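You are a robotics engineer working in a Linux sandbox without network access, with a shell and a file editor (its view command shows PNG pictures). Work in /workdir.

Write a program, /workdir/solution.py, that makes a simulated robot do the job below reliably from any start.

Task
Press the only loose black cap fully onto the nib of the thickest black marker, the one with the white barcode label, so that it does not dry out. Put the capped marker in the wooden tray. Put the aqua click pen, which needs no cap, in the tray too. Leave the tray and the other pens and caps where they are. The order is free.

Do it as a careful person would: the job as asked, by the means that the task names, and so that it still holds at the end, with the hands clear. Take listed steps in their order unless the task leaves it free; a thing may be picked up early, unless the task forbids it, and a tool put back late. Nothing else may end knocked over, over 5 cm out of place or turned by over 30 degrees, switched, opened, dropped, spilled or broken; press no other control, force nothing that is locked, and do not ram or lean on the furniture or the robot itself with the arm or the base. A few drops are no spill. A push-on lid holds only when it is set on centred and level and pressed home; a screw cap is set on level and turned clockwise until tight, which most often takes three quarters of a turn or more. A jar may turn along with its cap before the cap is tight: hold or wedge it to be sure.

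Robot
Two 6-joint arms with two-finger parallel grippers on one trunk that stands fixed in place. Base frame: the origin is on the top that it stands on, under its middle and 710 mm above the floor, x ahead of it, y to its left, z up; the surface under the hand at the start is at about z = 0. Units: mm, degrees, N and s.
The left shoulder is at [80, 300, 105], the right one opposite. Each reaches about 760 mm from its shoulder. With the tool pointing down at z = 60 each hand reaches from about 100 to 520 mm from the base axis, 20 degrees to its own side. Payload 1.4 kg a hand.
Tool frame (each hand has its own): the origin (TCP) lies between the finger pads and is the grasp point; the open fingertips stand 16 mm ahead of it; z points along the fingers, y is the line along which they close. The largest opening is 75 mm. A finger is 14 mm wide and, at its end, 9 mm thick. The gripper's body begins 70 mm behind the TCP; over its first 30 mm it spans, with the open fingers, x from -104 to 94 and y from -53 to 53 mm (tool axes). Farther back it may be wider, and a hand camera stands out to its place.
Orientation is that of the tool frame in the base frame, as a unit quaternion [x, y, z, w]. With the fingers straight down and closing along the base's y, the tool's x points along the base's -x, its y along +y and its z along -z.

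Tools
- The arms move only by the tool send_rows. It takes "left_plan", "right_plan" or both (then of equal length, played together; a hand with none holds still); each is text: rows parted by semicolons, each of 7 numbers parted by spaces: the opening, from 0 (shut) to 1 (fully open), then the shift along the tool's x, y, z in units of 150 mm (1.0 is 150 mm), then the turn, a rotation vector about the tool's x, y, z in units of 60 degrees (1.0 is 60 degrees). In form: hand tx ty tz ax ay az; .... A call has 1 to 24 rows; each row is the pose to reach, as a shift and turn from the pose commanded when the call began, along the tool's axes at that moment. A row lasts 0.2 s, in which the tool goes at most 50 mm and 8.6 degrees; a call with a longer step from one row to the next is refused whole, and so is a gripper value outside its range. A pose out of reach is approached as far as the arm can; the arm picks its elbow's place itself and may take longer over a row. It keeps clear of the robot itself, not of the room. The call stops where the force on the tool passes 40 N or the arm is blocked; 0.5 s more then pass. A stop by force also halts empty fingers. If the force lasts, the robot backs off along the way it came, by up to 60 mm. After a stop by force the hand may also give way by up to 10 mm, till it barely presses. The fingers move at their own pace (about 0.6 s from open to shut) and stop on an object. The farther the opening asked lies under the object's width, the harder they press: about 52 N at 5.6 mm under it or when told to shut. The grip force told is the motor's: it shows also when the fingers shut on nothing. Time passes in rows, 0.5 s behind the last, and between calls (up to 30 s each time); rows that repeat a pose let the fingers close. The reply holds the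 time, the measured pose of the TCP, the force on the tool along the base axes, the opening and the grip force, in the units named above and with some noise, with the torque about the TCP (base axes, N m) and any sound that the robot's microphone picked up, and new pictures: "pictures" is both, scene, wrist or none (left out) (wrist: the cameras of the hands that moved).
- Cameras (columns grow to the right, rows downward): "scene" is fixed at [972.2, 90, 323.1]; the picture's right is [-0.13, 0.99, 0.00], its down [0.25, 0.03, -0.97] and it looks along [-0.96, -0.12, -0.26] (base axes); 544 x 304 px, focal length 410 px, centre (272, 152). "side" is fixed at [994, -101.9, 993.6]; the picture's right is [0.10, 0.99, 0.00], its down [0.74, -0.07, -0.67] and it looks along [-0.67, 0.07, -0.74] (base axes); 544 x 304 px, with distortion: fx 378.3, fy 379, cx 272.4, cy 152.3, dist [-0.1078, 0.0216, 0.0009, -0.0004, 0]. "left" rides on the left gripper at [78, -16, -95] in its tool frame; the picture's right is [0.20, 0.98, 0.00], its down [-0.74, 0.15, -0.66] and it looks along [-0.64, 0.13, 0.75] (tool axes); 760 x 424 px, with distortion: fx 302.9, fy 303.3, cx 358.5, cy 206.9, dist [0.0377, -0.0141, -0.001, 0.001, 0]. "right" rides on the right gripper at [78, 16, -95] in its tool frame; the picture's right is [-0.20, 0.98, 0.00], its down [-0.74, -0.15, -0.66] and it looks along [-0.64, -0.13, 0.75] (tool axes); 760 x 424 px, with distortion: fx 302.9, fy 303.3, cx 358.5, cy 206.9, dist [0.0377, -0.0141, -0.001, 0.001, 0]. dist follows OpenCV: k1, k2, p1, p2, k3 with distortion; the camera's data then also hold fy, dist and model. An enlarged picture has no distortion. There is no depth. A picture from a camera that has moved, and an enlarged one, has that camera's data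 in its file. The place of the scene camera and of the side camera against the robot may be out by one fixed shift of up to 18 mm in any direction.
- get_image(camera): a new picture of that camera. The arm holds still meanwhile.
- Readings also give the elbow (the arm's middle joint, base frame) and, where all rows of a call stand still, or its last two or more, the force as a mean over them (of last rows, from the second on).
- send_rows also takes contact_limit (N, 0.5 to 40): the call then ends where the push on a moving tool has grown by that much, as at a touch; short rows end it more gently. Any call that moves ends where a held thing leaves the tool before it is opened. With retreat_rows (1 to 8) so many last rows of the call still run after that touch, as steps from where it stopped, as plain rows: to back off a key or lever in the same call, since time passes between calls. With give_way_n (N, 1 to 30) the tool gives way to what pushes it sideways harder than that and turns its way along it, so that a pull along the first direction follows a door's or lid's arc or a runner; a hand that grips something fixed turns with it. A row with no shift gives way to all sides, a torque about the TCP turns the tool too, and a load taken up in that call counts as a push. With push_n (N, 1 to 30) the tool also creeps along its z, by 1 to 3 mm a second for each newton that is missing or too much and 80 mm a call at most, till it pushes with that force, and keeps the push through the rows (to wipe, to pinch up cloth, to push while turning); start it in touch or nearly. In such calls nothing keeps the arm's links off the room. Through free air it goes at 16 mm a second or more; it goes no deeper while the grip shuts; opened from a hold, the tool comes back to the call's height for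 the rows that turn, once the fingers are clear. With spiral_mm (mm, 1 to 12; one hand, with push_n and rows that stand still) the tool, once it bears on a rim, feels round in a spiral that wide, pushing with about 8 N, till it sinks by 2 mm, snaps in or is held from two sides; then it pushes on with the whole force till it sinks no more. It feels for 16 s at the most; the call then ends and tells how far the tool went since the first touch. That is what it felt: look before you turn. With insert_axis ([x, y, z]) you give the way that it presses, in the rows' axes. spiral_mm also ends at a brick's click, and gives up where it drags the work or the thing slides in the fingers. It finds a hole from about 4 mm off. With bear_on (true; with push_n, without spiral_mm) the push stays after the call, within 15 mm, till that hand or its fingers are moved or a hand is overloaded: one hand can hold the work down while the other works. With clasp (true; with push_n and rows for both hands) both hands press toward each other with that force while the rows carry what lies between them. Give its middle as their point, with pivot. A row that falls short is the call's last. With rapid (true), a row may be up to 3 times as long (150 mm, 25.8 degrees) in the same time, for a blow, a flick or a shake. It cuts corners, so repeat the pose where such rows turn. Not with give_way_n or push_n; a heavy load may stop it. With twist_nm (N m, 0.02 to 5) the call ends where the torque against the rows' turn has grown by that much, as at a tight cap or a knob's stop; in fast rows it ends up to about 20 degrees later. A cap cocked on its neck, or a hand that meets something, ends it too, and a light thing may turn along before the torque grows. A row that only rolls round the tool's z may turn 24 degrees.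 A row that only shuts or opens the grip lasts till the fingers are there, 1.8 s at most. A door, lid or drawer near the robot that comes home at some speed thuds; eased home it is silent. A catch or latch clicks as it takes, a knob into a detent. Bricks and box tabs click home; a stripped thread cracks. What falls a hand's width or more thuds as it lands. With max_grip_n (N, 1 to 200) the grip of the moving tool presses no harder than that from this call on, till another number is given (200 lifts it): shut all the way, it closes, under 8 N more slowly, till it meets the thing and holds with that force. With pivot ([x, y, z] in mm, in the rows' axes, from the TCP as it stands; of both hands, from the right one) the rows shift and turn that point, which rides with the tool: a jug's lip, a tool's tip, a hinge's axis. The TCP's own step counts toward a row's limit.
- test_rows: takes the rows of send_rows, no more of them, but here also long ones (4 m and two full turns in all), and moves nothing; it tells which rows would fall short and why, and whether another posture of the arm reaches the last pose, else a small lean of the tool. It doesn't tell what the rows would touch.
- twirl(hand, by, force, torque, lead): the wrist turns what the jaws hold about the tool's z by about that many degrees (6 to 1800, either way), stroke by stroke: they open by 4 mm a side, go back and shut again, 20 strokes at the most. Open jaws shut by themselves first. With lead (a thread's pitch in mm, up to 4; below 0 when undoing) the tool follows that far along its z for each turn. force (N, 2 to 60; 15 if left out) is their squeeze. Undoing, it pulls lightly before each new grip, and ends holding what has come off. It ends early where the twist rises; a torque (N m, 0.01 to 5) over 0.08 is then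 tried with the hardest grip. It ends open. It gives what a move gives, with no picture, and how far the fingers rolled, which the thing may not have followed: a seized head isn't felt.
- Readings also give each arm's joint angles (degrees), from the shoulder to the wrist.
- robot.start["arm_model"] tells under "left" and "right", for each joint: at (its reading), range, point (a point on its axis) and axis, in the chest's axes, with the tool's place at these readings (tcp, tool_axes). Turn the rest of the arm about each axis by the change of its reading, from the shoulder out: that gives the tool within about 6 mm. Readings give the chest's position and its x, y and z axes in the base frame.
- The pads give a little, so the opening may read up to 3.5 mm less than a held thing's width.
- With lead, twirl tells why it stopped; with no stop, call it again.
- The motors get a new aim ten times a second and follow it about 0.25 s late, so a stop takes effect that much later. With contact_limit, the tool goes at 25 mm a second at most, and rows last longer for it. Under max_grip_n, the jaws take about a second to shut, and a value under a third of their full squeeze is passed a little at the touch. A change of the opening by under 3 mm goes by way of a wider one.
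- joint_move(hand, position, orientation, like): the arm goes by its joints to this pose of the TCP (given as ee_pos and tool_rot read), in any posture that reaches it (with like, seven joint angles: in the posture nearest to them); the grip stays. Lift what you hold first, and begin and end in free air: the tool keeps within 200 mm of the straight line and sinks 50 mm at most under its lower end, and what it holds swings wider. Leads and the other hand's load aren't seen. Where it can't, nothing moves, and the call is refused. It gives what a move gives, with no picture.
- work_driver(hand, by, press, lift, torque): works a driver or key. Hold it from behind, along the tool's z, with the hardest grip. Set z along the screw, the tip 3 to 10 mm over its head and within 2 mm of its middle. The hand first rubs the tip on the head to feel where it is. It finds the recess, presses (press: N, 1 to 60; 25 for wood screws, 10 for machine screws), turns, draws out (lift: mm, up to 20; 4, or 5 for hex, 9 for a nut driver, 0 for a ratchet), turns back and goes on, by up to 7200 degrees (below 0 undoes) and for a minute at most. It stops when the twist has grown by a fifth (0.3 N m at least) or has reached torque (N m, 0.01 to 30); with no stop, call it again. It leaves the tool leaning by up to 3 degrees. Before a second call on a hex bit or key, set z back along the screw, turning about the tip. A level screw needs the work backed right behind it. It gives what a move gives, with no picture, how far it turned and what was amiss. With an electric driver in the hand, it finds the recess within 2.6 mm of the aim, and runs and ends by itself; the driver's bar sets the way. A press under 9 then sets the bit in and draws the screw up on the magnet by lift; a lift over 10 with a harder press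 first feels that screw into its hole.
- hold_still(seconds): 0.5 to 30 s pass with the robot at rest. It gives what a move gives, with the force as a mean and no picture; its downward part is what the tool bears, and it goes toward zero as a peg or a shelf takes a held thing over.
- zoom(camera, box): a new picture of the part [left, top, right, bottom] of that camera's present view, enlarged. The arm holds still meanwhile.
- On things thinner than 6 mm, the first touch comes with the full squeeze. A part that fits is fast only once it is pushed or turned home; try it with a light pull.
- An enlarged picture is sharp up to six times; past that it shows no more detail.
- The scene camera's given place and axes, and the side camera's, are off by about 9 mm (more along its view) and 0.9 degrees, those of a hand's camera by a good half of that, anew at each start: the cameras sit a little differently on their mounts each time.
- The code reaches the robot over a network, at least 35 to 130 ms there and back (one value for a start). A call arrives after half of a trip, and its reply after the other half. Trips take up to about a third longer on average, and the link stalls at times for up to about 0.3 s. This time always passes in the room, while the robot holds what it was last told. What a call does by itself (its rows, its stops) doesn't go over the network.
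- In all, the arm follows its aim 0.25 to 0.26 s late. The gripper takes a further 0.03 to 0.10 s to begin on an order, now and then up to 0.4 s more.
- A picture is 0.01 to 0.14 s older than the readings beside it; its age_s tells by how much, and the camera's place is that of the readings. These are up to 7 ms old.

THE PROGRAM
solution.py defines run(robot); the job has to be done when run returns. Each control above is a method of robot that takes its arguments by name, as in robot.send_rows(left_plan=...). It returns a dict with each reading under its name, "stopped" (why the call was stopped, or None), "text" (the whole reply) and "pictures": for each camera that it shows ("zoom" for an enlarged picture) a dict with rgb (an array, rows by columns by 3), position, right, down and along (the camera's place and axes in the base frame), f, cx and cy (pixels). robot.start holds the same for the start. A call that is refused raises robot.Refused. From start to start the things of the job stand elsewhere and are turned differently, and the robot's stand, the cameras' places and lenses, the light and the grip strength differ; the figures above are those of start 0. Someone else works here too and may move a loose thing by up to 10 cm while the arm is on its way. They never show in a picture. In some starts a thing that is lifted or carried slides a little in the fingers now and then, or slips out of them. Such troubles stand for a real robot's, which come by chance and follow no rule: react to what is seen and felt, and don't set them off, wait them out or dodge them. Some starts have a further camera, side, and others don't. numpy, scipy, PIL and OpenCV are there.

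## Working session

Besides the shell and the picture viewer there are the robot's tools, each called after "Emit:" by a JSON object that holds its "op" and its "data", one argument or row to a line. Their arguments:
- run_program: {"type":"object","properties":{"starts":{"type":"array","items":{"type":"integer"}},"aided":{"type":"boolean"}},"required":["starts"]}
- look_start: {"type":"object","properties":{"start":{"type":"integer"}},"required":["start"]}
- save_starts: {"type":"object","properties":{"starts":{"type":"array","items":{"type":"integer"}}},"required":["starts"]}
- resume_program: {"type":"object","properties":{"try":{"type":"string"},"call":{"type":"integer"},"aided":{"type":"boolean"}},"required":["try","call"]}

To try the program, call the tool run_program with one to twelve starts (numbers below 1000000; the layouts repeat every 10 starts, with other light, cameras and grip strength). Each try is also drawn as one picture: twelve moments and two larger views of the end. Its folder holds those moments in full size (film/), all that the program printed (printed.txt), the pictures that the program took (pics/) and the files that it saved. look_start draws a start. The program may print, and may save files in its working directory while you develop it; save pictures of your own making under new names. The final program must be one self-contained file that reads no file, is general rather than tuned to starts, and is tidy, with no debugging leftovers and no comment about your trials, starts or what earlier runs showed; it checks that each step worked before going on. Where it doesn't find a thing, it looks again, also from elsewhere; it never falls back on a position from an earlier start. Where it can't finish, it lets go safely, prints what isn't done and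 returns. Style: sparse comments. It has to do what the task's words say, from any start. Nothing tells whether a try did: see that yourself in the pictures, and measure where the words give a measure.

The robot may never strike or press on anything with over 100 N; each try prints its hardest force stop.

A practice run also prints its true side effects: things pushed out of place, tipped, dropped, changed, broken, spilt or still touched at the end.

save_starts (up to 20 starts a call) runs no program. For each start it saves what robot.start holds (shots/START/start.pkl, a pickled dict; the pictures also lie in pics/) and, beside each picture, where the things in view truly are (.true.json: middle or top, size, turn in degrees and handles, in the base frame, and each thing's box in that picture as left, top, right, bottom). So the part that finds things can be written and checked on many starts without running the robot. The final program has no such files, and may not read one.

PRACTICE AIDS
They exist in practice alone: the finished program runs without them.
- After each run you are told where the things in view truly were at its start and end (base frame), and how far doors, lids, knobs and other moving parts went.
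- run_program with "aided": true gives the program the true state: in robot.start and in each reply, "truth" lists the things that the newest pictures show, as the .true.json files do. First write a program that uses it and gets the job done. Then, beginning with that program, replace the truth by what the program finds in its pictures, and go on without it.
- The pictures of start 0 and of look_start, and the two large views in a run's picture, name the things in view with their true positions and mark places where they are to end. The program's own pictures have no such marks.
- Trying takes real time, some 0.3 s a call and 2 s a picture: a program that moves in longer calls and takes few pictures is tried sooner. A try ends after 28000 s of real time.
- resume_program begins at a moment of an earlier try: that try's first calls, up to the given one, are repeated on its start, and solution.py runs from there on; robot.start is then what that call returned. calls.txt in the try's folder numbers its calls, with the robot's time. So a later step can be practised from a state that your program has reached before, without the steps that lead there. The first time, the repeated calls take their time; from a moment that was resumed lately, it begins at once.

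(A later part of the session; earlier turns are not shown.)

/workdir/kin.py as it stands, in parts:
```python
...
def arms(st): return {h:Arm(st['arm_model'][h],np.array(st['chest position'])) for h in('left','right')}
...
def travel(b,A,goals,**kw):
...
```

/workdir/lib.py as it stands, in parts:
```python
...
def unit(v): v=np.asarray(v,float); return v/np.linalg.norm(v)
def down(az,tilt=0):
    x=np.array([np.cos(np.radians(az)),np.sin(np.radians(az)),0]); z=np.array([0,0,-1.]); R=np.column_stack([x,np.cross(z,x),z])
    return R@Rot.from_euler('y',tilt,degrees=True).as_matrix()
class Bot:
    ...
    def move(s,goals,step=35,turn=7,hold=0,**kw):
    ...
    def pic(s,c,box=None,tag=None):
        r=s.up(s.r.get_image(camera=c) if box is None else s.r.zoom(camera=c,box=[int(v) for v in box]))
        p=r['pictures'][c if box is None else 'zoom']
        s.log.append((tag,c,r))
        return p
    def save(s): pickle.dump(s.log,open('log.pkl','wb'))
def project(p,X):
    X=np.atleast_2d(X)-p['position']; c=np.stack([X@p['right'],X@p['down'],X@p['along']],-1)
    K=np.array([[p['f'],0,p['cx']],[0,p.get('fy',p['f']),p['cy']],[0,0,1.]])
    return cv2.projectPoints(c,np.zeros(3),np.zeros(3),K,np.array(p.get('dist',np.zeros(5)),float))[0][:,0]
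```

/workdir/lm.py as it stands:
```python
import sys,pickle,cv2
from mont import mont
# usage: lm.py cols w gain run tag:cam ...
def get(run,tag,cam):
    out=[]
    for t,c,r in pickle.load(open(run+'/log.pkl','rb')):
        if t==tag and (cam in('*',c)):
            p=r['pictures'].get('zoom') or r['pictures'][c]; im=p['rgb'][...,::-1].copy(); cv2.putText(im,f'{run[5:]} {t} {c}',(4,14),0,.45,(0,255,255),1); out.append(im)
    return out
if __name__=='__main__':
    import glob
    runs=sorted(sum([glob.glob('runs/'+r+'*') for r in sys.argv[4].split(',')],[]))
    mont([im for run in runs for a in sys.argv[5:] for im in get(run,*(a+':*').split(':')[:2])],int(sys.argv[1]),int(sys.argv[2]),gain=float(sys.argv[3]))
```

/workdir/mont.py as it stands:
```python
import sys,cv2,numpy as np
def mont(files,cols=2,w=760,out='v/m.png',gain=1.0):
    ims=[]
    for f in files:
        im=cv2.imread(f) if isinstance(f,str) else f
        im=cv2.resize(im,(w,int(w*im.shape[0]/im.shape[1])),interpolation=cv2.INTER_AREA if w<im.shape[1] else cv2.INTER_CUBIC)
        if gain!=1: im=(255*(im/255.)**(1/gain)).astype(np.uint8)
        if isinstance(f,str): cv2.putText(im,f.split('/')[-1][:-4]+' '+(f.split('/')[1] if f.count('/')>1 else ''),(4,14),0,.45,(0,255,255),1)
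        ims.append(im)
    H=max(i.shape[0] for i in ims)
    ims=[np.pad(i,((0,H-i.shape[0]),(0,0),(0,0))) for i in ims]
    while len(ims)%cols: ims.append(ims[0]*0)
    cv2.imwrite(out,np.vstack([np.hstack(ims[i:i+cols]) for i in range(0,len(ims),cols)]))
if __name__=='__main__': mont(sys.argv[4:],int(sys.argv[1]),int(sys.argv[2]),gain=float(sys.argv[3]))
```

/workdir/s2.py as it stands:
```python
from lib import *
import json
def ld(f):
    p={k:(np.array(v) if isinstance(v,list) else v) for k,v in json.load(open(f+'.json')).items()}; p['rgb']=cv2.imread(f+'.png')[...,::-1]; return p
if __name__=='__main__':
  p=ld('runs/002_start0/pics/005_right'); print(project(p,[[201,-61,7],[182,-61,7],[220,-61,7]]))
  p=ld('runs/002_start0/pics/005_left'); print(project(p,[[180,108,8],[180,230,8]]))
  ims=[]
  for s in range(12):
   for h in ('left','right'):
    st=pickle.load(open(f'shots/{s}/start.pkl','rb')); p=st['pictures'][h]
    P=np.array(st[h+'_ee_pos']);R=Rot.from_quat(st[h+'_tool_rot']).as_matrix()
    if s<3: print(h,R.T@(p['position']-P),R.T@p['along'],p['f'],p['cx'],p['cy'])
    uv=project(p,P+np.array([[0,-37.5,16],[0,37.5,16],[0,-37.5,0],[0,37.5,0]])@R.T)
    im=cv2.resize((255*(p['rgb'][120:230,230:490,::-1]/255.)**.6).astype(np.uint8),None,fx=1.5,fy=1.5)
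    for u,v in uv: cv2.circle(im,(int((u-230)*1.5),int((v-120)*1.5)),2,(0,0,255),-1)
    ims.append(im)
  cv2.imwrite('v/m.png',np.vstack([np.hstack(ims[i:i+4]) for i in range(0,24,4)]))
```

Emit:
{"op": "resume_program", "data": {
  "try": "runs/003_start2",
  "call": 23,
  "aided": true
}}

```text
start 2: the program ran to its end; ended at 32 s after 12 calls; force stops 0; side effects: big marker is still touched; big marker/cap is still touched; picture: runs/004_start2/film.png
truly, at the start (base frame, mm): thick black marker middle [180.0, 169.0, 8.0], turned -180.0 degrees; wooden pen tray middle [260.0, -250.0, 12.0], turned -73.0 degrees; aqua click pen middle [460.0, 64.0, 5.0], turned -160.0 degrees; black brush pen middle [373.0, 284.0, 5.0], turned -98.0 degrees; black double marker middle [367.0, 272.0, 5.0], turned -99.0 degrees; pen holder middle [477.0, 376.0, 51.0], turned -83.0 degrees; peach gel pen middle [346.0, 265.0, 5.0], turned -99.0 degrees; black sign pen middle [357.0, 239.0, 5.0], turned -99.0 degrees; grey twin-tip pen middle [337.0, 256.0, 4.0], turned -100.0 degrees; olive gel pen middle [333.0, 329.0, 4.0], turned -94.0 degrees; long double marker cap middle [302.0, 283.0, 6.0], turned 81.0 degrees; grey rollerball pen middle [334.0, 365.0, 5.0], turned -92.0 degrees; phone stand middle [452.0, -423.0, 37.0], turned -114.0 degrees; white gel pen cap middle [340.0, 156.0, 4.0], turned -90.0 degrees; frosted gel pen middle [300.0, 181.0, 4.0], turned -97.0 degrees; charcoal pencil guard middle [369.0, 143.0, 4.0], turned -88.0 degrees
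truly, at the end (base frame, mm): thick black marker middle [329.0, 35.0, 108.0], turned -141.0 degrees; wooden pen tray middle [260.0, -250.0, 12.0], turned -73.0 degrees; aqua click pen middle [460.0, 64.0, 5.0], turned -160.0 degrees; thick marker cap middle [409.0, -7.0, 142.0], turned 66.0 degrees; peach gel pen cap middle [357.0, 44.0, 5.0], turned -170.0 degrees; clipped twin-tip pen cap middle [313.0, 22.0, 5.0], turned -158.0 degrees; plain twin-tip pen cap middle [372.0, 62.0, 4.0], turned -142.0 degrees; rollerball cap middle [304.0, 8.0, 5.0], turned 12.0 degrees; frosted gel pen cap middle [369.0, -13.0, 4.0], turned -102.0 degrees; long black twin marker cap middle [362.0, 81.0, 4.0], turned -90.0 degrees; black twin marker middle [322.0, 82.0, 4.0], turned -90.0 degrees; black gel pen cap middle [355.0, 92.0, 5.0], turned -90.0 degrees; long fine liner cap middle [361.0, 101.0, 5.0], turned -90.0 degrees; black fine liner middle [321.0, 101.0, 4.0], turned -90.0 degrees; blue gel pen cap middle [350.0, 116.0, 9.0], turned -89.0 degrees; black gel pen middle [298.0, 92.0, 4.0], turned -90.0 degrees
t: 31.2
left_ee_pos: [348.2, 36.5, 114.1]
left_tool_rot: [0.264, 0.868, -0.393, 0.147]
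left_wrist_force: [0.1, 1.3, 0.4]
left_torque: [0.01, 0.04, -0.03]
left_finger_gap: 15.2
left_grip_force: 51.4
left_joint angles: [25.7, 10.6, 0.0, 106.5, 32.9, 48.3, 3.5]
left_elbow: [123.0, 268.2, 365.3]
right_ee_pos: [416.2, -17.5, 144.9]
right_tool_rot: [0.113, 0.908, 0.378, 0.142]
right_wrist_force: [-2.4, -0.8, -1.0]
right_torque: [-0.03, 0.06, 0.03]
right_finger_gap: 14.0
right_grip_force: 50.7
right_joint angles: [25.2, 12.8, 0.0, 100.6, 25.4, 63.5, 49.4]
right_elbow: [131.0, -267.6, 360.9]
left joints allow a turn about the tool's z of: [120.0, -120.0]
right joints allow a turn about the tool's z of: [60.0, -170.0]
chest position: [0.1, 0.0, 105.0]
chest axes: [[1.0, 0.0, 0.0], [0.0, 1.0, 0.0], [0.0, 0.0, 1.0]]
[347.48  36.9  113.96]
[416.1  -17.84 144.93]
[('thick black marker', [329.0, 35.0, 108.0], -141.0, 67), ('thick marker cap', [409.0, -7.0, 141.0], 66.0, 71)]
```

```bash
cd /workdir; python3 lm.py 2 760 1.4 004 mate matez scenez scene side
```

```text
(no output)
```

View /workdir/v/m.png

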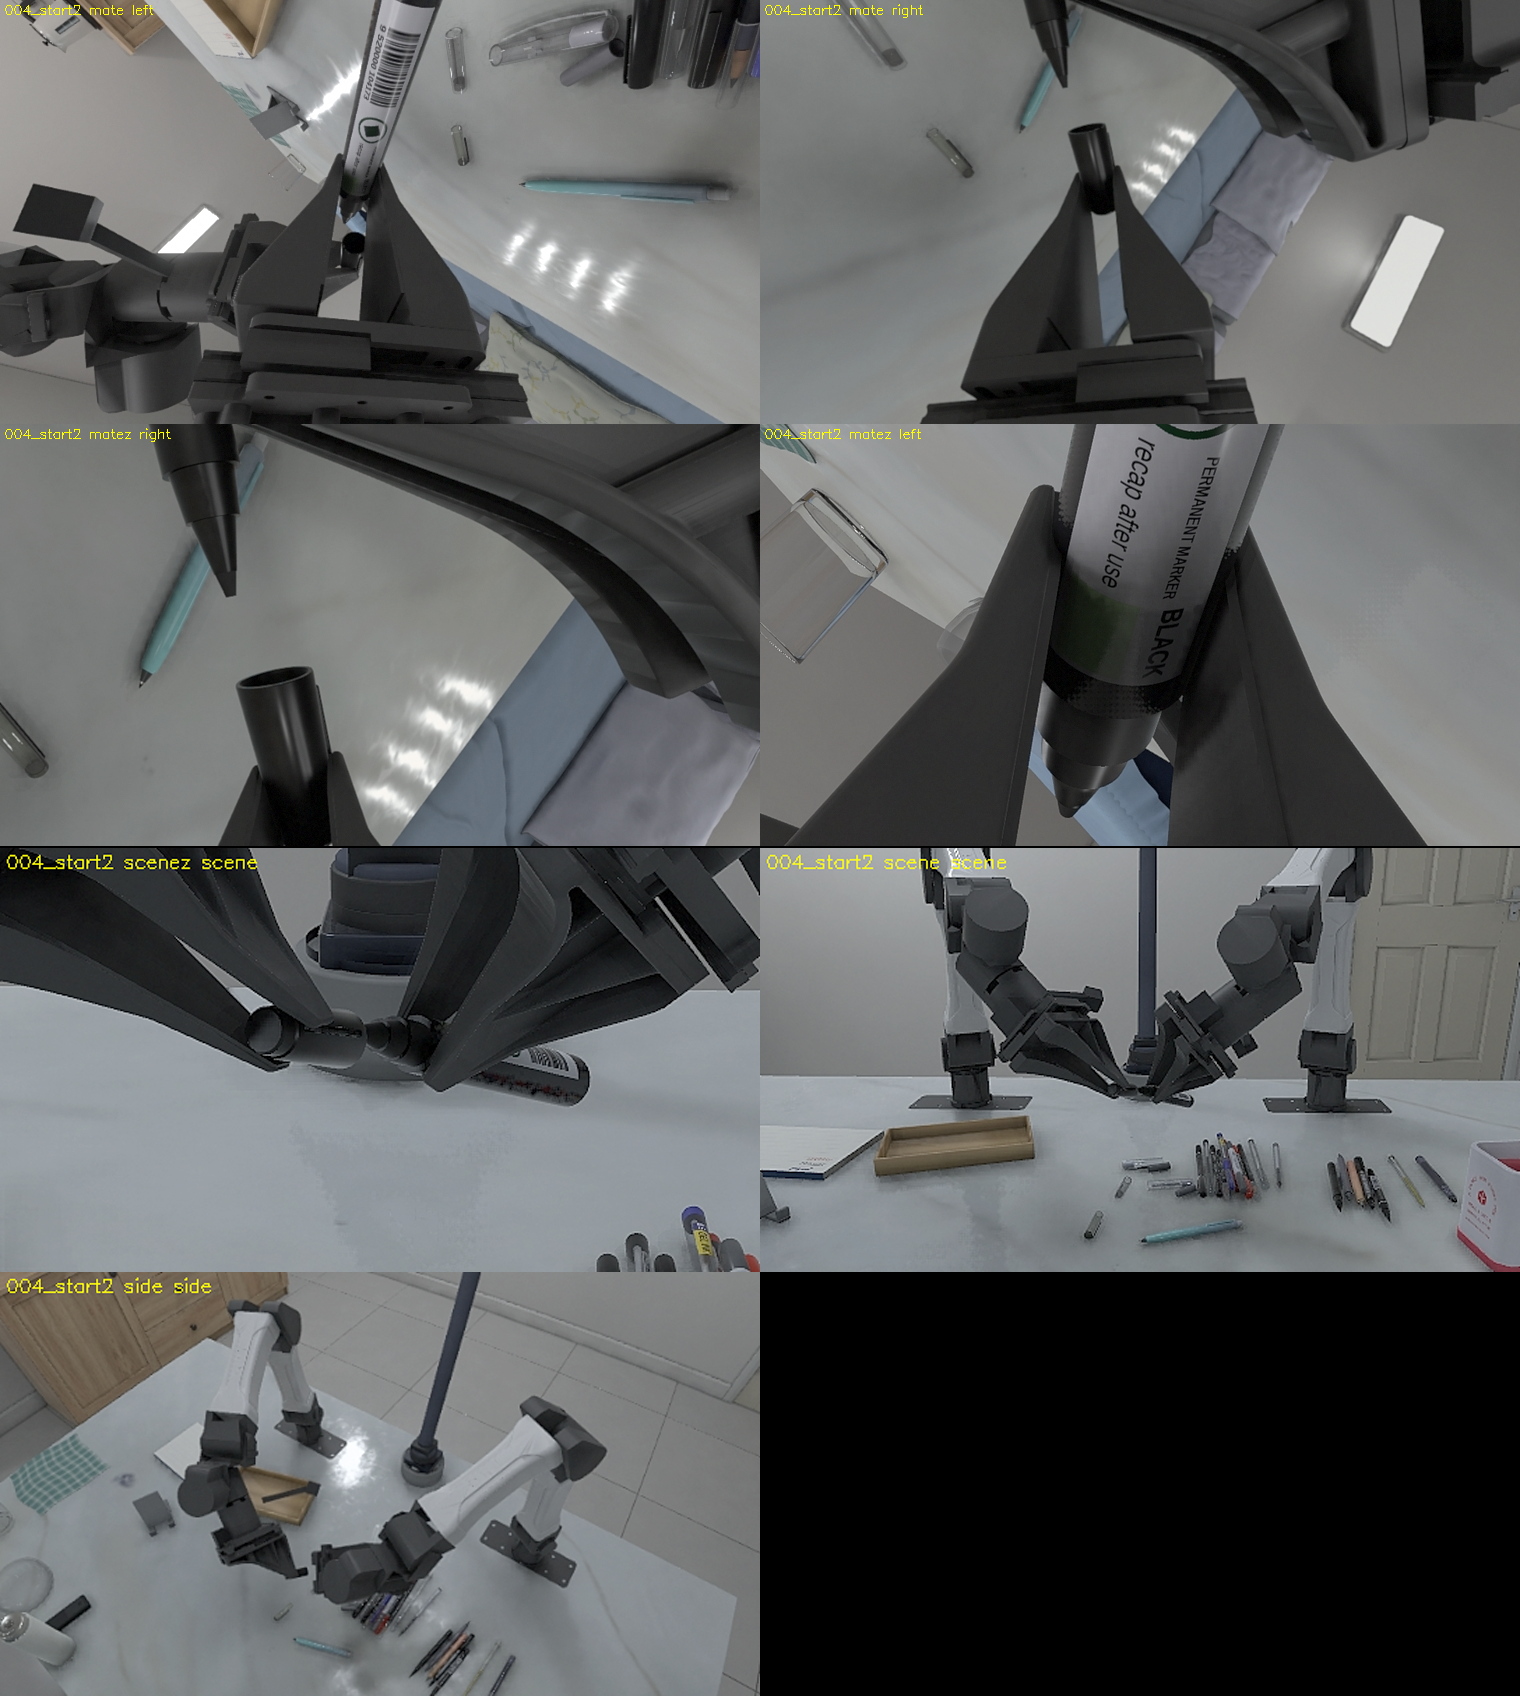

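```bash
cd /workdir; cat > solution.py <<'EOF'
import os,sys
sys.path.insert(0,'/workdir')
from lib import *
from kin import *
c=lambda a:np.cos(np.radians(a)); s=lambda a:np.sin(np.radians(a))
def run(robot):
    b=Bot(robot); A=arms(robot.start); up=np.array([0,0,1.])
    cam={'right':np.array([78,16,-95.]),'left':np.array([78,-16,-95.])}
    def look(h,T,az,H):
        ray=unit(unit([-.64,-.13*(1 if h=='right' else -1),.75])-0.4*unit([-.74,-.15*(1 if h=='right' else -1),-.66]))
        R0=down(az); R=Rot.align_vectors([-up],[R0@ray])[0].as_matrix()@R0
        return np.array([*T,H])-R@cam[h],R
    b.move({'left':([330,260,160],down(180)),'right':([330,-260,160],down(180))})
    for h,T,az,H,w,tag in(('right',(201,-61),270,170,70,'cap'),('left',(180,169),180,190,130,'mk'),('left',(180,125),180,170,64,'nib'),('left',(460,64),160,190,120,'pen')):
        p,R=look(h,T,az,H); travel(b,A,{h:(p+[0,0,60],R)}); b.move({h:(p,R)})
        pic=b.pic(h); u,v=project(pic,[*T,8])[0]
        b.pic(h,[u-w,max(0,v-w*.55),u+w,v+w*.55],tag=tag)
        b.move({h:(p+[0,0,70],R)})
        if h=='right': travel(b,A,{h:([330,-260,160],down(180))})
    b.save()
EOF
```

```text
(no output)
```

Emit:
{"op": "run_program", "data": {
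  "starts": [2],
  "aided": true
}}

```text
start 2: the program ran to its end; ended at 21 s after 22 calls; force stops 0; side effects: none; picture: runs/005_start2/film.png
truly, at the start (base frame, mm): thick black marker middle [180.0, 169.0, 8.0], turned -180.0 degrees; wooden pen tray middle [260.0, -250.0, 12.0], turned -73.0 degrees; aqua click pen middle [460.0, 64.0, 5.0], turned -160.0 degrees; black brush pen middle [373.0, 284.0, 5.0], turned -98.0 degrees; black double marker middle [367.0, 272.0, 5.0], turned -99.0 degrees; pen holder middle [477.0, 376.0, 51.0], turned -83.0 degrees; peach gel pen middle [346.0, 265.0, 5.0], turned -99.0 degrees; black sign pen middle [357.0, 239.0, 5.0], turned -99.0 degrees; grey twin-tip pen middle [337.0, 256.0, 4.0], turned -100.0 degrees; olive gel pen middle [333.0, 329.0, 4.0], turned -94.0 degrees; long double marker cap middle [302.0, 283.0, 6.0], turned 81.0 degrees; grey rollerball pen middle [334.0, 365.0, 5.0], turned -92.0 degrees; phone stand middle [452.0, -423.0, 37.0], turned -114.0 degrees; white gel pen cap middle [340.0, 156.0, 4.0], turned -90.0 degrees; frosted gel pen middle [300.0, 181.0, 4.0], turned -97.0 degrees; charcoal pencil guard middle [369.0, 143.0, 4.0], turned -88.0 degrees
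truly, at the end (base frame, mm): thick black marker middle [120.0, 148.0, 9.0], turned -147.0 degrees; wooden pen tray middle [260.0, -250.0, 12.0], turned -73.0 degrees; aqua click pen middle [460.0, 64.0, 5.0], turned -160.0 degrees; olive gel pen cap middle [450.0, -36.0, 4.0], turned 81.0 degrees; plain twin-tip pen cap middle [372.0, 62.0, 4.0], turned -142.0 degrees; long black twin marker cap middle [362.0, 81.0, 4.0], turned -90.0 degrees; peach gel pen cap middle [357.0, 44.0, 5.0], turned -170.0 degrees; frosted gel pen cap middle [369.0, -13.0, 4.0], turned -102.0 degrees; long fine liner cap middle [361.0, 101.0, 5.0], turned -90.0 degrees; long grey twin marker cap middle [363.0, 127.0, 12.0], turned -88.0 degrees; blue gel pen cap middle [350.0, 116.0, 9.0], turned -89.0 degrees; long red twin marker cap middle [362.0, 134.0, 5.0], turned -88.0 degrees; red gel pen cap middle [348.0, 122.0, 4.0], turned -88.0 degrees; clipped twin-tip pen cap middle [313.0, 22.0, 5.0], turned -158.0 degrees; black twin marker middle [322.0, 82.0, 4.0], turned -90.0 degrees; white gel pen cap middle [340.0, 156.0, 4.0], turned -90.0 degrees
truly, parts that move: pen button slides from 0 (shut) to 5 (open) mm: -0 at the start, -0 to -0 on the way, -0 at the end
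IK fail right 63.07581842143582 [ 66.99  38.36  61.    88.    93.78 -22.39]
IK fail left 143.2266856698466 [26.19 56.86 27.   78.67 83.96  6.08]
```

```bash
cd /workdir; python3 lm.py 2 760 1.4 005 cap mk nib pen
```

```text
(no output)
```

View /workdir/v/m.png

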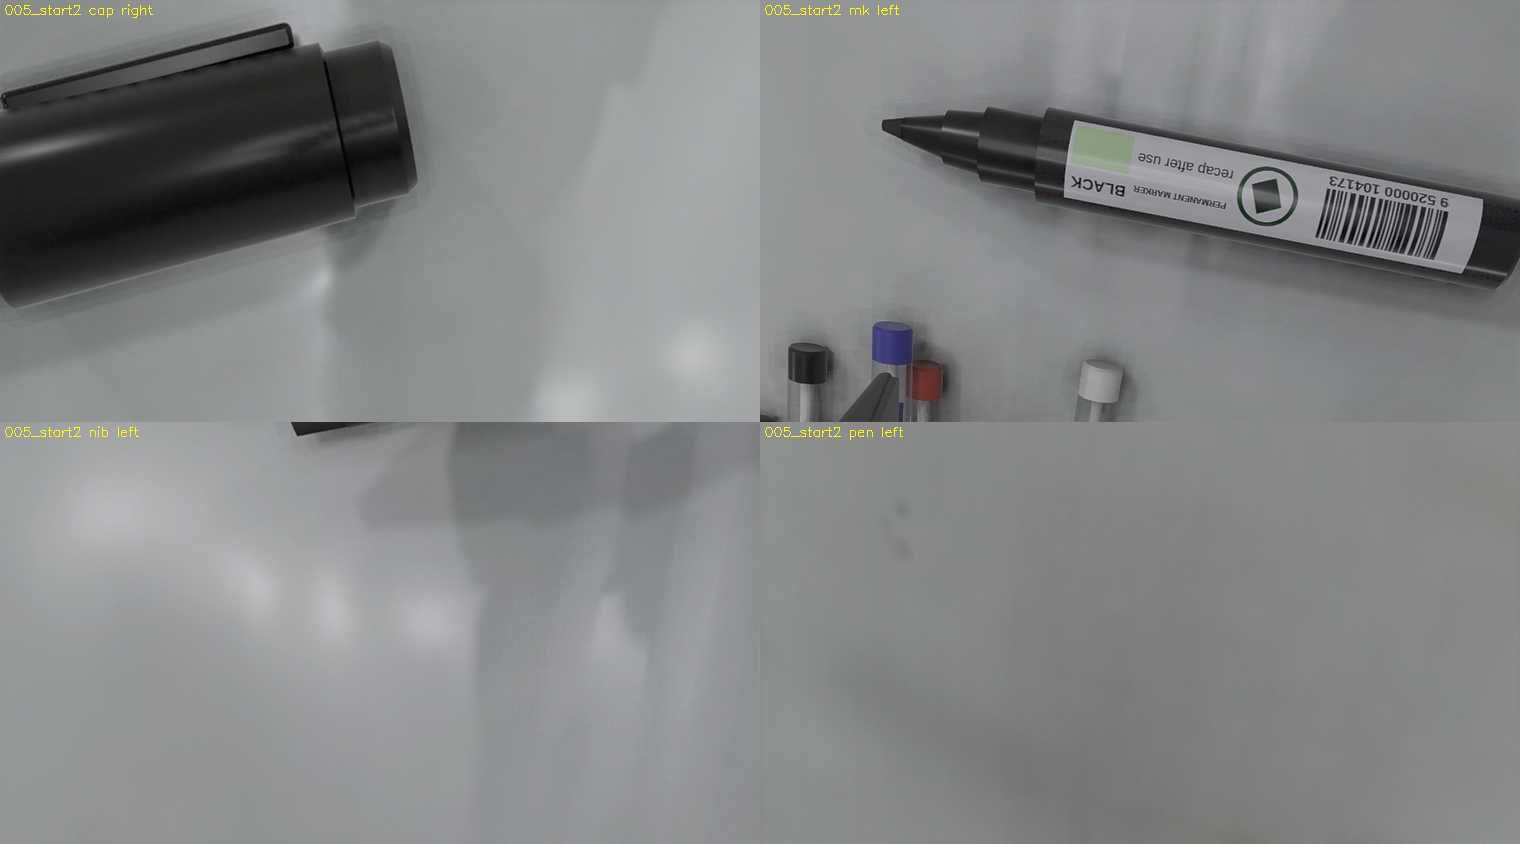

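```bash
cd /workdir; cat > s4.py <<'EOF'
from s2 import ld
from lib import *
from scipy.ndimage import map_coordinates as mc
from lm import get
def prof(p,o,a,ss,rmax=11):
    g=p['rgb'].astype(float).mean(2); out=[]
    for s in ss:
        c=o+a*s; v=c-p['position']; v=v-a*(a@v); D=np.linalg.norm(v); n=unit(np.cross(a,v)); row=[]
        for sg in(1,-1):
            r=np.arange(rmax,-3,-.02); uv=project(p,c+sg*np.outer(r,n)); I=mc(g,uv.T[::-1],order=1,mode='nearest')
            bg=np.median(I[:40]); k=np.nonzero(I<0.5*(bg+20))[0]
            row.append(r[k[0]]*np.cos(np.arctan(r[k[0]]/D)) if len(k) else np.nan)
        out.append(row)
    return np.array(out)
def hit(p,uv,z):
    d=p['along']+p['right']*(uv[0]-p['cx'])/p['f']+p['down']*(uv[1]-p['cy'])/p['f']; return p['position']+d*(z-p['position'][2])/d[2]
if __name__=='__main__':
  import matplotlib
EOF
cat > s5.py <<'EOF'
from s4 import *
L=pickle.load(open('runs/005_start2/log.pkl','rb')); Z={t:r['pictures']['zoom'] for t,c,r in L if t}
def show(p,A,B,z,ss):
    o=hit(p,A,z); a=unit(hit(p,B,z)-o); P=prof(p,o,a,ss)
    print(' '.join('%.1f:%.2f(%.1f)'%(s,r.mean(),(r[0]-r[1])/2) for s,r in zip(ss,P) if np.isfinite(r).all()))
p=ld('runs/002_start0/pics/002_zoom'); k=544/760
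show(p,(148*k,127*k),(675*k,149*k),8,np.r_[np.arange(-1,36,1.),np.arange(112,128,1.)])
print(); show(Z['mk'],(122,125),(740,240),8,np.r_[np.arange(-1,36,.5),np.arange(112,128,1.)])
print(); show(Z['cap'],(0,205),(405,115),7,np.arange(0,40,1.))
EOF
python3 s5.py
```

```text
0.0:1.08(0.2) 1.0:1.30(0.2) 2.0:1.45(0.3) 3.0:1.73(0.3) 4.0:2.05(0.3) 5.0:2.32(0.3) 6.0:2.60(0.3) 7.0:2.76(0.3) 8.0:3.01(0.3) 9.0:3.20(0.3) 10.0:3.52(0.2) 11.0:5.86(-1.9) 12.0:6.01(-1.8) 13.0:6.50(-2.1) 14.0:7.01(-1.6) 15.0:7.81(-2.4) 16.0:7.99(-2.4) 17.0:8.03(-2.4) 18.0:8.11(-2.3) 19.0:8.15(-2.2) 20.0:8.17(-2.2) 21.0:8.25(-2.1) 22.0:8.81(-1.6) 23.0:8.78(-1.6) 24.0:8.82(-1.6) 25.0:8.82(-1.6) 26.0:8.85(-1.6) 27.0:8.85(-1.6) 28.0:8.88(-1.6) 29.0:8.88(-1.7) 30.0:8.84(-1.6) 31.0:8.86(-1.7) 32.0:8.84(-1.7) 33.0:8.87(-1.5) 34.0:9.78(-0.7) 35.0:9.75(-0.7) 112.0:7.45(-3.5) 113.0:9.94(-1.1) 114.0:10.00(-1.0) 115.0:9.04(-2.0) 116.0:7.49(-3.5) 117.0:7.46(-3.5) 118.0:7.48(-3.5) 119.0:7.46(-3.5) 120.0:7.44(-3.6) 121.0:7.43(-3.6) 122.0:9.99(-1.0) 123.0:10.00(-1.0) 124.0:10.01(-1.0) 125.0:9.96(-1.0) 126.0:9.96(-1.0) 127.0:9.96(-1.0)

0.0:0.73(0.0) 0.5:0.99(0.1) 1.0:1.15(0.1) 1.5:1.26(0.1) 2.0:1.37(0.1) 2.5:1.51(0.1) 3.0:1.67(0.1) 3.5:1.79(0.0) 4.0:2.01(0.0) 4.5:2.13(0.0) 5.0:2.24(0.0) 5.5:2.35(0.0) 6.0:2.47(0.0) 6.5:2.58(0.0) 7.0:2.71(0.0) 7.5:2.83(0.0) 8.0:2.93(0.0) 8.5:3.04(0.0) 9.0:3.17(-0.0) 9.5:3.28(-0.0) 10.0:3.41(-0.0) 10.5:3.51(-0.0) 11.0:3.62(-0.0) 11.5:4.04(-0.1) 12.0:4.64(-0.0) 12.5:4.72(-0.0) 13.0:4.77(-0.0) 13.5:4.82(-0.0) 14.0:4.88(-0.0) 14.5:4.93(-0.0) 15.0:5.00(-0.0) 15.5:5.05(-0.0) 16.0:5.10(-0.0) 16.5:5.13(-0.0) 17.0:5.20(-0.0) 17.5:5.27(-0.0) 18.0:5.34(-0.1) 18.5:5.45(-0.1) 19.0:6.28(-0.1) 19.5:6.52(-0.0) 20.0:6.51(-0.0) 20.5:6.50(-0.0) 21.0:6.50(-0.0) 21.5:6.49(-0.0) 22.0:6.48(-0.0) 22.5:6.49(-0.0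) 23.0:6.48(-0.0) 23.5:6.48(-0.0) 24.0:6.48(-0.0) 24.5:6.84(-0.4) 25.0:6.74(-0.3) 25.5:6.48(-0.1) 26.0:6.75(-0.3) 26.5:6.48(-0.0) 27.0:6.46(-0.0) 27.5:6.48(-0.1) 28.0:6.47(-0.0) 28.5:6.49(-0.1) 29.0:6.47(-0.1) 29.5:6.69(-0.2) 30.0:7.90(-0.2) 30.5:8.13(0.0) 31.0:8.14(0.0) 31.5:8.14(0.0) 32.0:8.15(0.0) 32.5:8.15(0.0) 33.0:8.15(0.0) 33.5:8.12(0.0) 34.0:8.15(0.0) 34.5:8.14(0.0) 35.0:8.18(-0.0) 35.5:8.20(-0.1) 112.0:8.21(-0.4) 113.0:8.23(-0.5) 114.0:8.68(-0.9) 115.0:8.19(-0.4) 116.0:8.23(-0.4) 117.0:8.22(-0.4) 118.0:8.23(-0.4) 119.0:8.22(-0.4) 120.0:8.26(-0.6) 121.0:8.27(-0.6) 122.0:8.29(-0.6) 123.0:8.21(-0.4) 124.0:7.61(0.3) 125.0:6.88(1.2) 126.0:5.31(3.0) 127.0:5.32(3.2)

0.0:8.92(0.3) 1.0:8.80(0.2) 2.0:8.69(0.1) 3.0:8.74(0.2) 4.0:8.79(0.2) 5.0:8.77(0.3) 6.0:8.77(0.3) 7.0:8.75(0.3) 8.0:8.76(0.3) 9.0:8.75(0.4) 10.0:8.73(0.4) 11.0:8.72(0.4) 12.0:8.71(0.4) 13.0:8.70(0.5) 14.0:8.68(0.5) 15.0:8.68(0.5) 16.0:8.66(0.6) 17.0:8.64(0.6) 18.0:8.63(0.6) 19.0:8.62(0.6) 20.0:8.61(0.7) 21.0:8.60(0.7) 22.0:8.60(0.7) 23.0:8.58(0.8) 24.0:8.57(0.8) 25.0:8.55(0.8) 26.0:8.55(0.9) 27.0:8.54(0.9) 28.0:8.52(0.9) 29.0:8.49(1.0) 30.0:7.79(-0.2) 31.0:7.28(-0.0) 32.0:6.94(-0.3) 33.0:7.13(-0.7) 34.0:7.00(-0.6) 35.0:6.94(-0.5) 36.0:6.42(-0.0) 37.0:6.39(-0.0) 38.0:5.77(-0.1)
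```

```bash
cd /workdir; cat > vis.py <<'EOF'
import cv2
import numpy as np
from scipy.ndimage import map_coordinates
from lib import unit

MARKER = np.array([(0, .9), (11.3, 3.55), (11.3, 4.5), (18.4, 5.3), (18.4, 6.36), (29.3, 6.36), (29.3, 8), (121, 8), (122, 7.2)])
CAP = np.array([(0, 7.3), (32, 6.9), (32, 6.2), (37, 6.2), (38, 5.4)])

def across(a):
    u = unit(np.cross(a, np.eye(3)[np.argmin(np.abs(a))]))
    return u, np.cross(a, u)

class View:
    def __init__(self, pic, shift=0.0):
        self.rgb = np.asarray(pic['rgb'])
        self.pos = np.asarray(pic['position'], float) + shift
        self.axes = np.array([pic['right'], pic['down'], pic['along']], float)
        self.f = np.array([pic['f'], pic.get('fy', pic['f'])], float)
        self.c = np.array([pic['cx'], pic['cy']], float)
        self.dist = np.array(pic.get('dist', np.zeros(5)), float)
        self.grey = self.rgb.astype(np.float32).mean(2)
        self.valid = np.ones(self.grey.shape, bool)

    def project(self, X):
        c = (np.asarray(X, float) - self.pos) @ self.axes.T
        xy = c[..., :2] / np.maximum(c[..., 2:], 1.0)
        x, y = xy[..., 0], xy[..., 1]
        k1, k2, p1, p2, k3 = self.dist
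        r2 = np.minimum(x * x + y * y, 2.5)
        gain = 1 + r2 * (k1 + r2 * (k2 + r2 * k3))
        xy = np.stack([x * gain + 2 * p1 * x * y + p2 * (r2 + 2 * x * x), y * gain + p1 * (r2 + 2 * y * y) + 2 * p2 * x * y], -1)
        return xy * self.f + self.c

    def ray(self, uv):
        K = np.array([[self.f[0], 0, self.c[0]], [0, self.f[1], self.c[1]], [0, 0, 1]])
        xy = cv2.undistortPoints(np.array(uv, float).reshape(1, 1, 2), K, self.dist)[0, 0]
        return unit(np.r_[xy, 1] @ self.axes)

    def sees(self, uv, margin=2):
        h, w = self.grey.shape
        u, v = np.round(uv[..., 0]).astype(int), np.round(uv[..., 1]).astype(int)
        inside = (u >= margin) & (u < w - margin) & (v >= margin) & (v < h - margin)
        return inside & self.valid[np.clip(v, 0, h - 1), np.clip(u, 0, w - 1)]

def sample(image, uv):
    return map_coordinates(image, [uv[..., 1], uv[..., 0]], order=1, mode='nearest')

def outline(view, profile, o, a, step=1.0):
    """Silhouette of a turned body: points, their stations, pixels and outward normals."""
    to_cam = view.pos - o
    u = unit(to_cam - a * (a @ to_cam)); n = np.cross(a, u); D = to_cam @ u
    X, T, S = [], [], []
    for (s0, r0), (s1, r1) in zip(profile[:-1], profile[1:]):
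        if s1 - s0 < 2: continue
        s = np.arange(s0 + .5 * step, s1 - .3, step); k = (r1 - r0) / (s1 - s0); r = r0 + k * (s - s0)
        cos = np.clip((r + k * (to_cam @ a - s)) / D, -1, 1)
        for side in (1, -1):
            m = np.outer(cos, u) + side * np.outer(np.sqrt(1 - cos ** 2), n)
            X.append(o + np.outer(s, a) + r[:, None] * m); T.append(a + k * m); S.append(s)
    t = np.linspace(0, 2 * np.pi, 32, endpoint=False)
    circle = np.outer(np.cos(t), u) + np.outer(np.sin(t), n)
    rings = [o + s * a + r * circle for s, r in profile]
    for (s, r), ring in zip(profile, rings):
        every = 1 if r > 4 else 4
        X.append(ring[::every]); T.append(np.cross(a, circle)[::every]); S.append(np.full(32 // every, s))
    X, T, S = np.vstack(X), np.vstack(T), np.concatenate(S)
    uv = view.project(X)
    d = view.project(X + .05 * T) - uv
    N = np.stack([d[:, 1], -d[:, 0]], 1) / (np.linalg.norm(d, axis=1, keepdims=True) + 1e-12)
    N *= np.sign(np.sum(N * (uv - view.project(o + np.outer(S, a))), 1))[:, None]
    px = view.f[0] / np.linalg.norm(o + a * profile[-1, 0] / 2 - view.pos)
    keep = np.ones(len(X), bool)
    probe = uv + N * .35 * px
    flat = [view.project(ring).astype(np.float32) for ring in rings]
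    for i in range(len(flat) - 1):
        hull = cv2.convexHull(np.vstack(flat[i:i + 2]), clockwise=False)[:, 0]
        edge = np.roll(hull, -1, 0) - hull
        rel = probe[:, None] - hull
        keep &= ~(edge[:, 0] * rel[..., 1] - edge[:, 1] * rel[..., 0] >= 0).all(1)
    return X[keep], S[keep], uv[keep], N[keep]

def find_edges(view, uv, N, reach):
    """Offset along N of the best dark-to-light step, and its contrast."""
    t = np.arange(-np.ceil(reach) - 3, np.ceil(reach) + 3.1, .5)
    side = np.stack([N[:, 1], -N[:, 0]], 1)[:, None]
    line = uv[:, None] + t[:, None] * N[:, None]
    I = sum(sample(view.grey, line + k * side) for k in (-1, 0, 1)) / 3
    ratio = np.log((I[:, 8:] + 15) / (I[:, :-8] + 15))
    slope = I[:, 6:-2] - I[:, 2:-6]
    t = t[4:-4]
    peak = (slope >= np.roll(slope, 1, 1)) & (slope >= np.roll(slope, -1, 1))
    peak[:, [0, -1]] = False
    k = np.clip(np.argmax(ratio * peak * np.exp(-.5 * (t / reach) ** 2), 1), 1, len(t) - 2)
    i = np.arange(len(k))
    l, m, r = slope[i, k - 1], slope[i, k], slope[i, k + 1]
    return t[k] + .25 * np.clip((r - l) / np.maximum(2 * m - l - r, 1e-6), -1, 1), (ratio * peak)[i, k]

def fit(view, profile, o, a, span=(-1, 999), sigma=(5, 5), reach=2.0, at=0.0, info=None):
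    """Fit axis (o, a) to the silhouette; sigma: prior in mm (at station `at`) and degrees."""
    c, c0, a0 = o + at * a, o + at * a, a
    px = view.f[0] / np.linalg.norm(c - view.pos)
    prior = np.r_[np.full(3, 1 / sigma[0] ** 2), np.full(2, 1 / np.radians(sigma[1]) ** 2)]
    for r in np.geomspace(max(reach * px, 2.5), 2.0, 8):
        X, S, uv, N = outline(view, profile, c - at * a, a)
        ok = (S >= span[0]) & (S <= span[1]) & view.sees(uv, 3)
        X, S, uv, N = X[ok], S[ok], uv[ok], N[ok]
        if len(X) < 12: return o, a0, 0.0
        e, contrast = find_edges(view, uv, N, r)
        basis = across(a)
        moves = [np.broadcast_to(v, X.shape) for v in np.eye(3)] + [np.cross(np.cross(a, b), X - c) for b in basis]
        J = np.stack([np.sum((view.project(X + 1e-3 * m) - uv) * N, 1) * 1e3 for m in moves], 1)
        back = np.r_[c0 - c, a0 @ basis[0], a0 @ basis[1]]
        x = np.zeros(5); strong = np.clip((contrast - .15) / .35, 0, 1)
        for scale in np.geomspace(r, max(r / 6, .4), 5):
            w = strong / (1 + ((e - J @ x) / scale) ** 2) ** 2 / max(scale, .8) ** 2
            H = J.T @ (J * w[:, None]) + np.diag(prior)
            x = np.linalg.solve(H, J.T @ (w * e) + prior * back)
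        c, a = c + x[:3], unit(a + x[3] * basis[0] + x[4] * basis[1])
    res = e - J @ x
    good = (np.abs(res) < max(1.0, .25 * px)) & (contrast > .25)
    if info is not None: info.update(uv=uv, N=N, e=e, good=good, S=S, res=res / px, cov=np.linalg.inv(H), basis=basis)
    return c - at * a, a, good.mean()

def slide(view, profile, o, a, span=(-1, 999), reach=12.0, turns=(-6, -3, 0, 3, 6), depths=(0,), at=0.0):
    """Coarse match: shift and turn the silhouette across the line of sight."""
    c = o + at * a; sight = unit(c - view.pos); px = view.f[0] / np.linalg.norm(c - view.pos)
    g = cv2.GaussianBlur(np.log(view.grey + 15), (0, 0), max(.5 * px, .8))
    gain = max(.5 * px, .8) * 2.5 / 8
    gx, gy = (cv2.Sobel(g, cv2.CV_32F, *k) * gain * view.valid for k in ((1, 0), (0, 1)))
    pad = int(reach * px) + 2
    gx, gy = np.pad(gx, pad), np.pad(gy, pad)
    k = np.arange(-int(reach * px), int(reach * px) + 1, max(1, int(.6 * px)))
    du, dv = (m.ravel() for m in np.meshgrid(k, k))
    best = (-1, c, a)
    for depth in depths:
        for turn in turns:
            b = cv2.Rodrigues(sight * np.radians(turn))[0] @ a; cc = c + depth * sight
            X, S, uv, N = outline(view, profile, cc - at * b, b, 1.5)
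            ok = (S >= span[0]) & (S <= span[1]) & view.sees(uv, 0)
            if ok.sum() < 10: continue
            u, v = np.round(uv[ok]).astype(int).T[..., None] + pad
            score = np.clip(gx[v + dv, u + du] * N[ok, :1] + gy[v + dv, u + du] * N[ok, 1:], -.3, .7).mean(0)
            i = np.argmax(score)
            if score[i] > best[0]:
                best = score[i], view.pos + view.ray(view.project(cc) + [du[i], dv[i]]) * np.linalg.norm(cc - view.pos), b
    return best[1] - at * best[2], best[2], best[0]

def draw(im, info):
    for p, n, e, g in zip(info['uv'], info['N'], info['e'], info['good']):
        cv2.circle(im, tuple(np.round(p).astype(int)), 1, (0, 255, 0) if g else (0, 0, 255), -1)
    return im
EOF
cat > s6.py <<'EOF'
from lib import *
from vis import *
from mont import mont
import time
L=pickle.load(open('runs/004_start2/log.pkl','rb'))
def pose(r,h): return np.array(r[h+'_ee_pos']),Rot.from_quat(r[h+'_tool_rot']).as_matrix()
c=lambda a:np.cos(np.radians(a)); s=lambda a:np.sin(np.radians(a))
ims=[]
for t,cam,r in L:
    if t in('mate','matez') and cam=='right':
        v=View(r['pictures'].get('zoom') or r['pictures'][cam]); im=v.rgb[...,::-1].copy()
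        p,R=pose(r,'right'); pl,Rl=pose(r,'left')
        d=R@[c(15),0,s(15)]; dm=Rl@[c(10),0,-s(10)]
        for name,prof,o,a,span,at in(('cap',CAP,p+R@[0,0,10]+19*d,-d,(-1,14),5),('mk',MARKER,pl+Rl@[0,0,9]-61*dm,dm,(3,45),15)):
            t0=time.time(); o1,a1,sc=slide(v,prof,o,a,span,20,at=at,depths=(-10,0,10)); info={}
            o2,a2,g=fit(v,prof,o1,a1,span,(8,8),1.5,at=at,info=info); draw(im,info)
            print(t,name,R.T@(o-p),R.T@a,'|',R.T@(o1-p),round(sc,2),'|',R.T@(o2-p),R.T@a2,round(g,2),np.sqrt(np.diag(info['cov']))*[1,1,1,57,57],round(time.time()-t0,2))
            if t=='matez': print(np.c_[info['S'],info['res']][np.argsort(info['S'])][:,1].round(2).tolist())
        ims.append(im)
mont(ims)
EOF
python3 s6.py
```

```text
Traceback (most recent call last):
  File "/workdir/s6.py", line 12, in <module>
    p,R=pose(r,'right'); pl,Rl=pose(r,'left')
        ~~~~^^^^^^^^^^^
  File "/workdir/s6.py", line 6, in pose
    def pose(r,h): return np.array(r[h+'_ee_pos']),Rot.from_quat(r[h+'_tool_rot']).as_matrix()
                                   ~^^^^^^^^^^^^^
KeyError: 'right_ee_pos'
```

View /workdir/v/m.png

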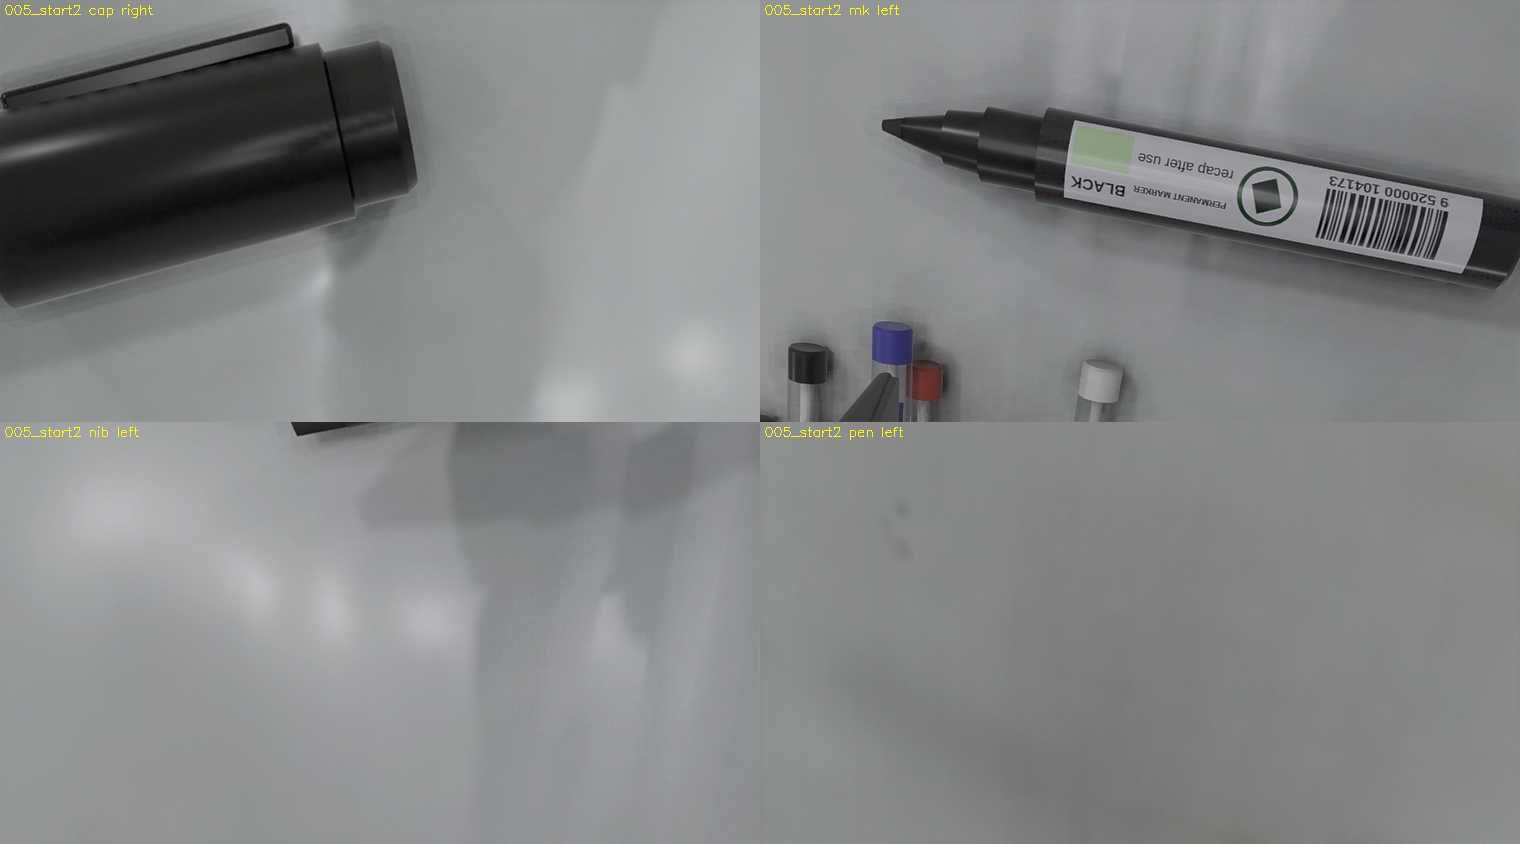

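```bash
cd /workdir; sed -i "s/s.log.append((tag,c,r))/s.log.append((tag,c,{**s.last,**r}))/" lib.py
sed -i "s/^def pose(r,h).*/def pose(r,h): return {'left':(np.array([348.2,36.5,114.1]),Rot.from_quat([0.264,0.868,-0.393,0.147]).as_matrix()),'right':(np.array([416.2,-17.5,144.9]),Rot.from_quat([0.113,0.908,0.378,0.142]).as_matrix())}[h]/" s6.py; python3 s6.py
```

```text
mate cap [18.35 -0.   14.92] [-0.97  0.   -0.26] | [30.3  -5.29  9.04] 0.7 | [30.94 -4.87  8.2 ] [-0.98 -0.01 -0.22] 0.87 [0.66 0.36 0.7  1.89 2.53] 0.4
mate mk [25.27 -0.28 16.49] [ 0.97 -0.    0.26] | [ 37.97 -12.92  28.04] 0.35 | [ 35.35 -16.19  40.8 ] [0.94 0.01 0.33] 0.59 [0.93 0.62 1.22 3.76 4.89] 0.74
matez cap [18.35 -0.   14.92] [-0.97  0.   -0.26] | [30.27 -5.48  8.99] 0.69 | [31.34 -4.7   7.55] [-0.97 -0.   -0.24] 0.85 [0.34 0.21 0.36 1.38 1.79] 0.2
[0.1, 0.06, -0.0, 0.17, -0.28, -0.2, -0.19, -0.09, -0.09, -0.04, 0.01, 0.01, 0.01, 0.02, 0.02, 0.04, 0.33, -0.47, -0.51, 0.02, -0.44, -0.47, 0.01, 0.01, -0.5, 0.01, 0.01, -0.01, 0.02, -0.01, -0.0, 0.01, 0.0, -0.0, 0.01, -0.0, 0.0, -0.01, 0.0, 0.0, -0.01, -0.02, -0.01, -0.01, -0.02, -0.02, -0.01]
matez mk [25.27 -0.28 16.49] [ 0.97 -0.    0.26] | [ 39.14 -12.77  28.32] 0.35 | [ 39.15 -12.74  28.13] [ 0.97 -0.02  0.25] 0.41 [1.21 0.68 1.44 4.35 5.99] 0.26
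[-0.22, 0.06, 0.03, -0.17, -0.05, 0.04, 0.06, 0.02, -0.03, 0.06, 0.12, -0.07, -0.15, 0.17, 0.21, -0.23, -0.47, -0.57, -0.51, 0.27, -0.59, 0.25, -0.22, -0.12, -0.03, -0.03, 0.14, 0.41, 0.47, 0.28, -0.6, -0.46, 0.01, -0.53, -0.12, -0.46, 0.61, -0.17, -0.23, -0.45, -0.41, -0.57, 0.35, -0.02, -0.21, -0.62, 0.37, -0.25, -0.23, -0.36, -0.21, -0.49, -0.01, 0.03, 0.18, 0.19, 0.3, -0.14, 0.14, -0.17, -0.46, 0.08, 0.05, -0.53, -0.52, -0.02, -0.07, -0.54, -0.06, -0.47, -0.7, 0.01, -0.19, -0.16, 0.1]
```

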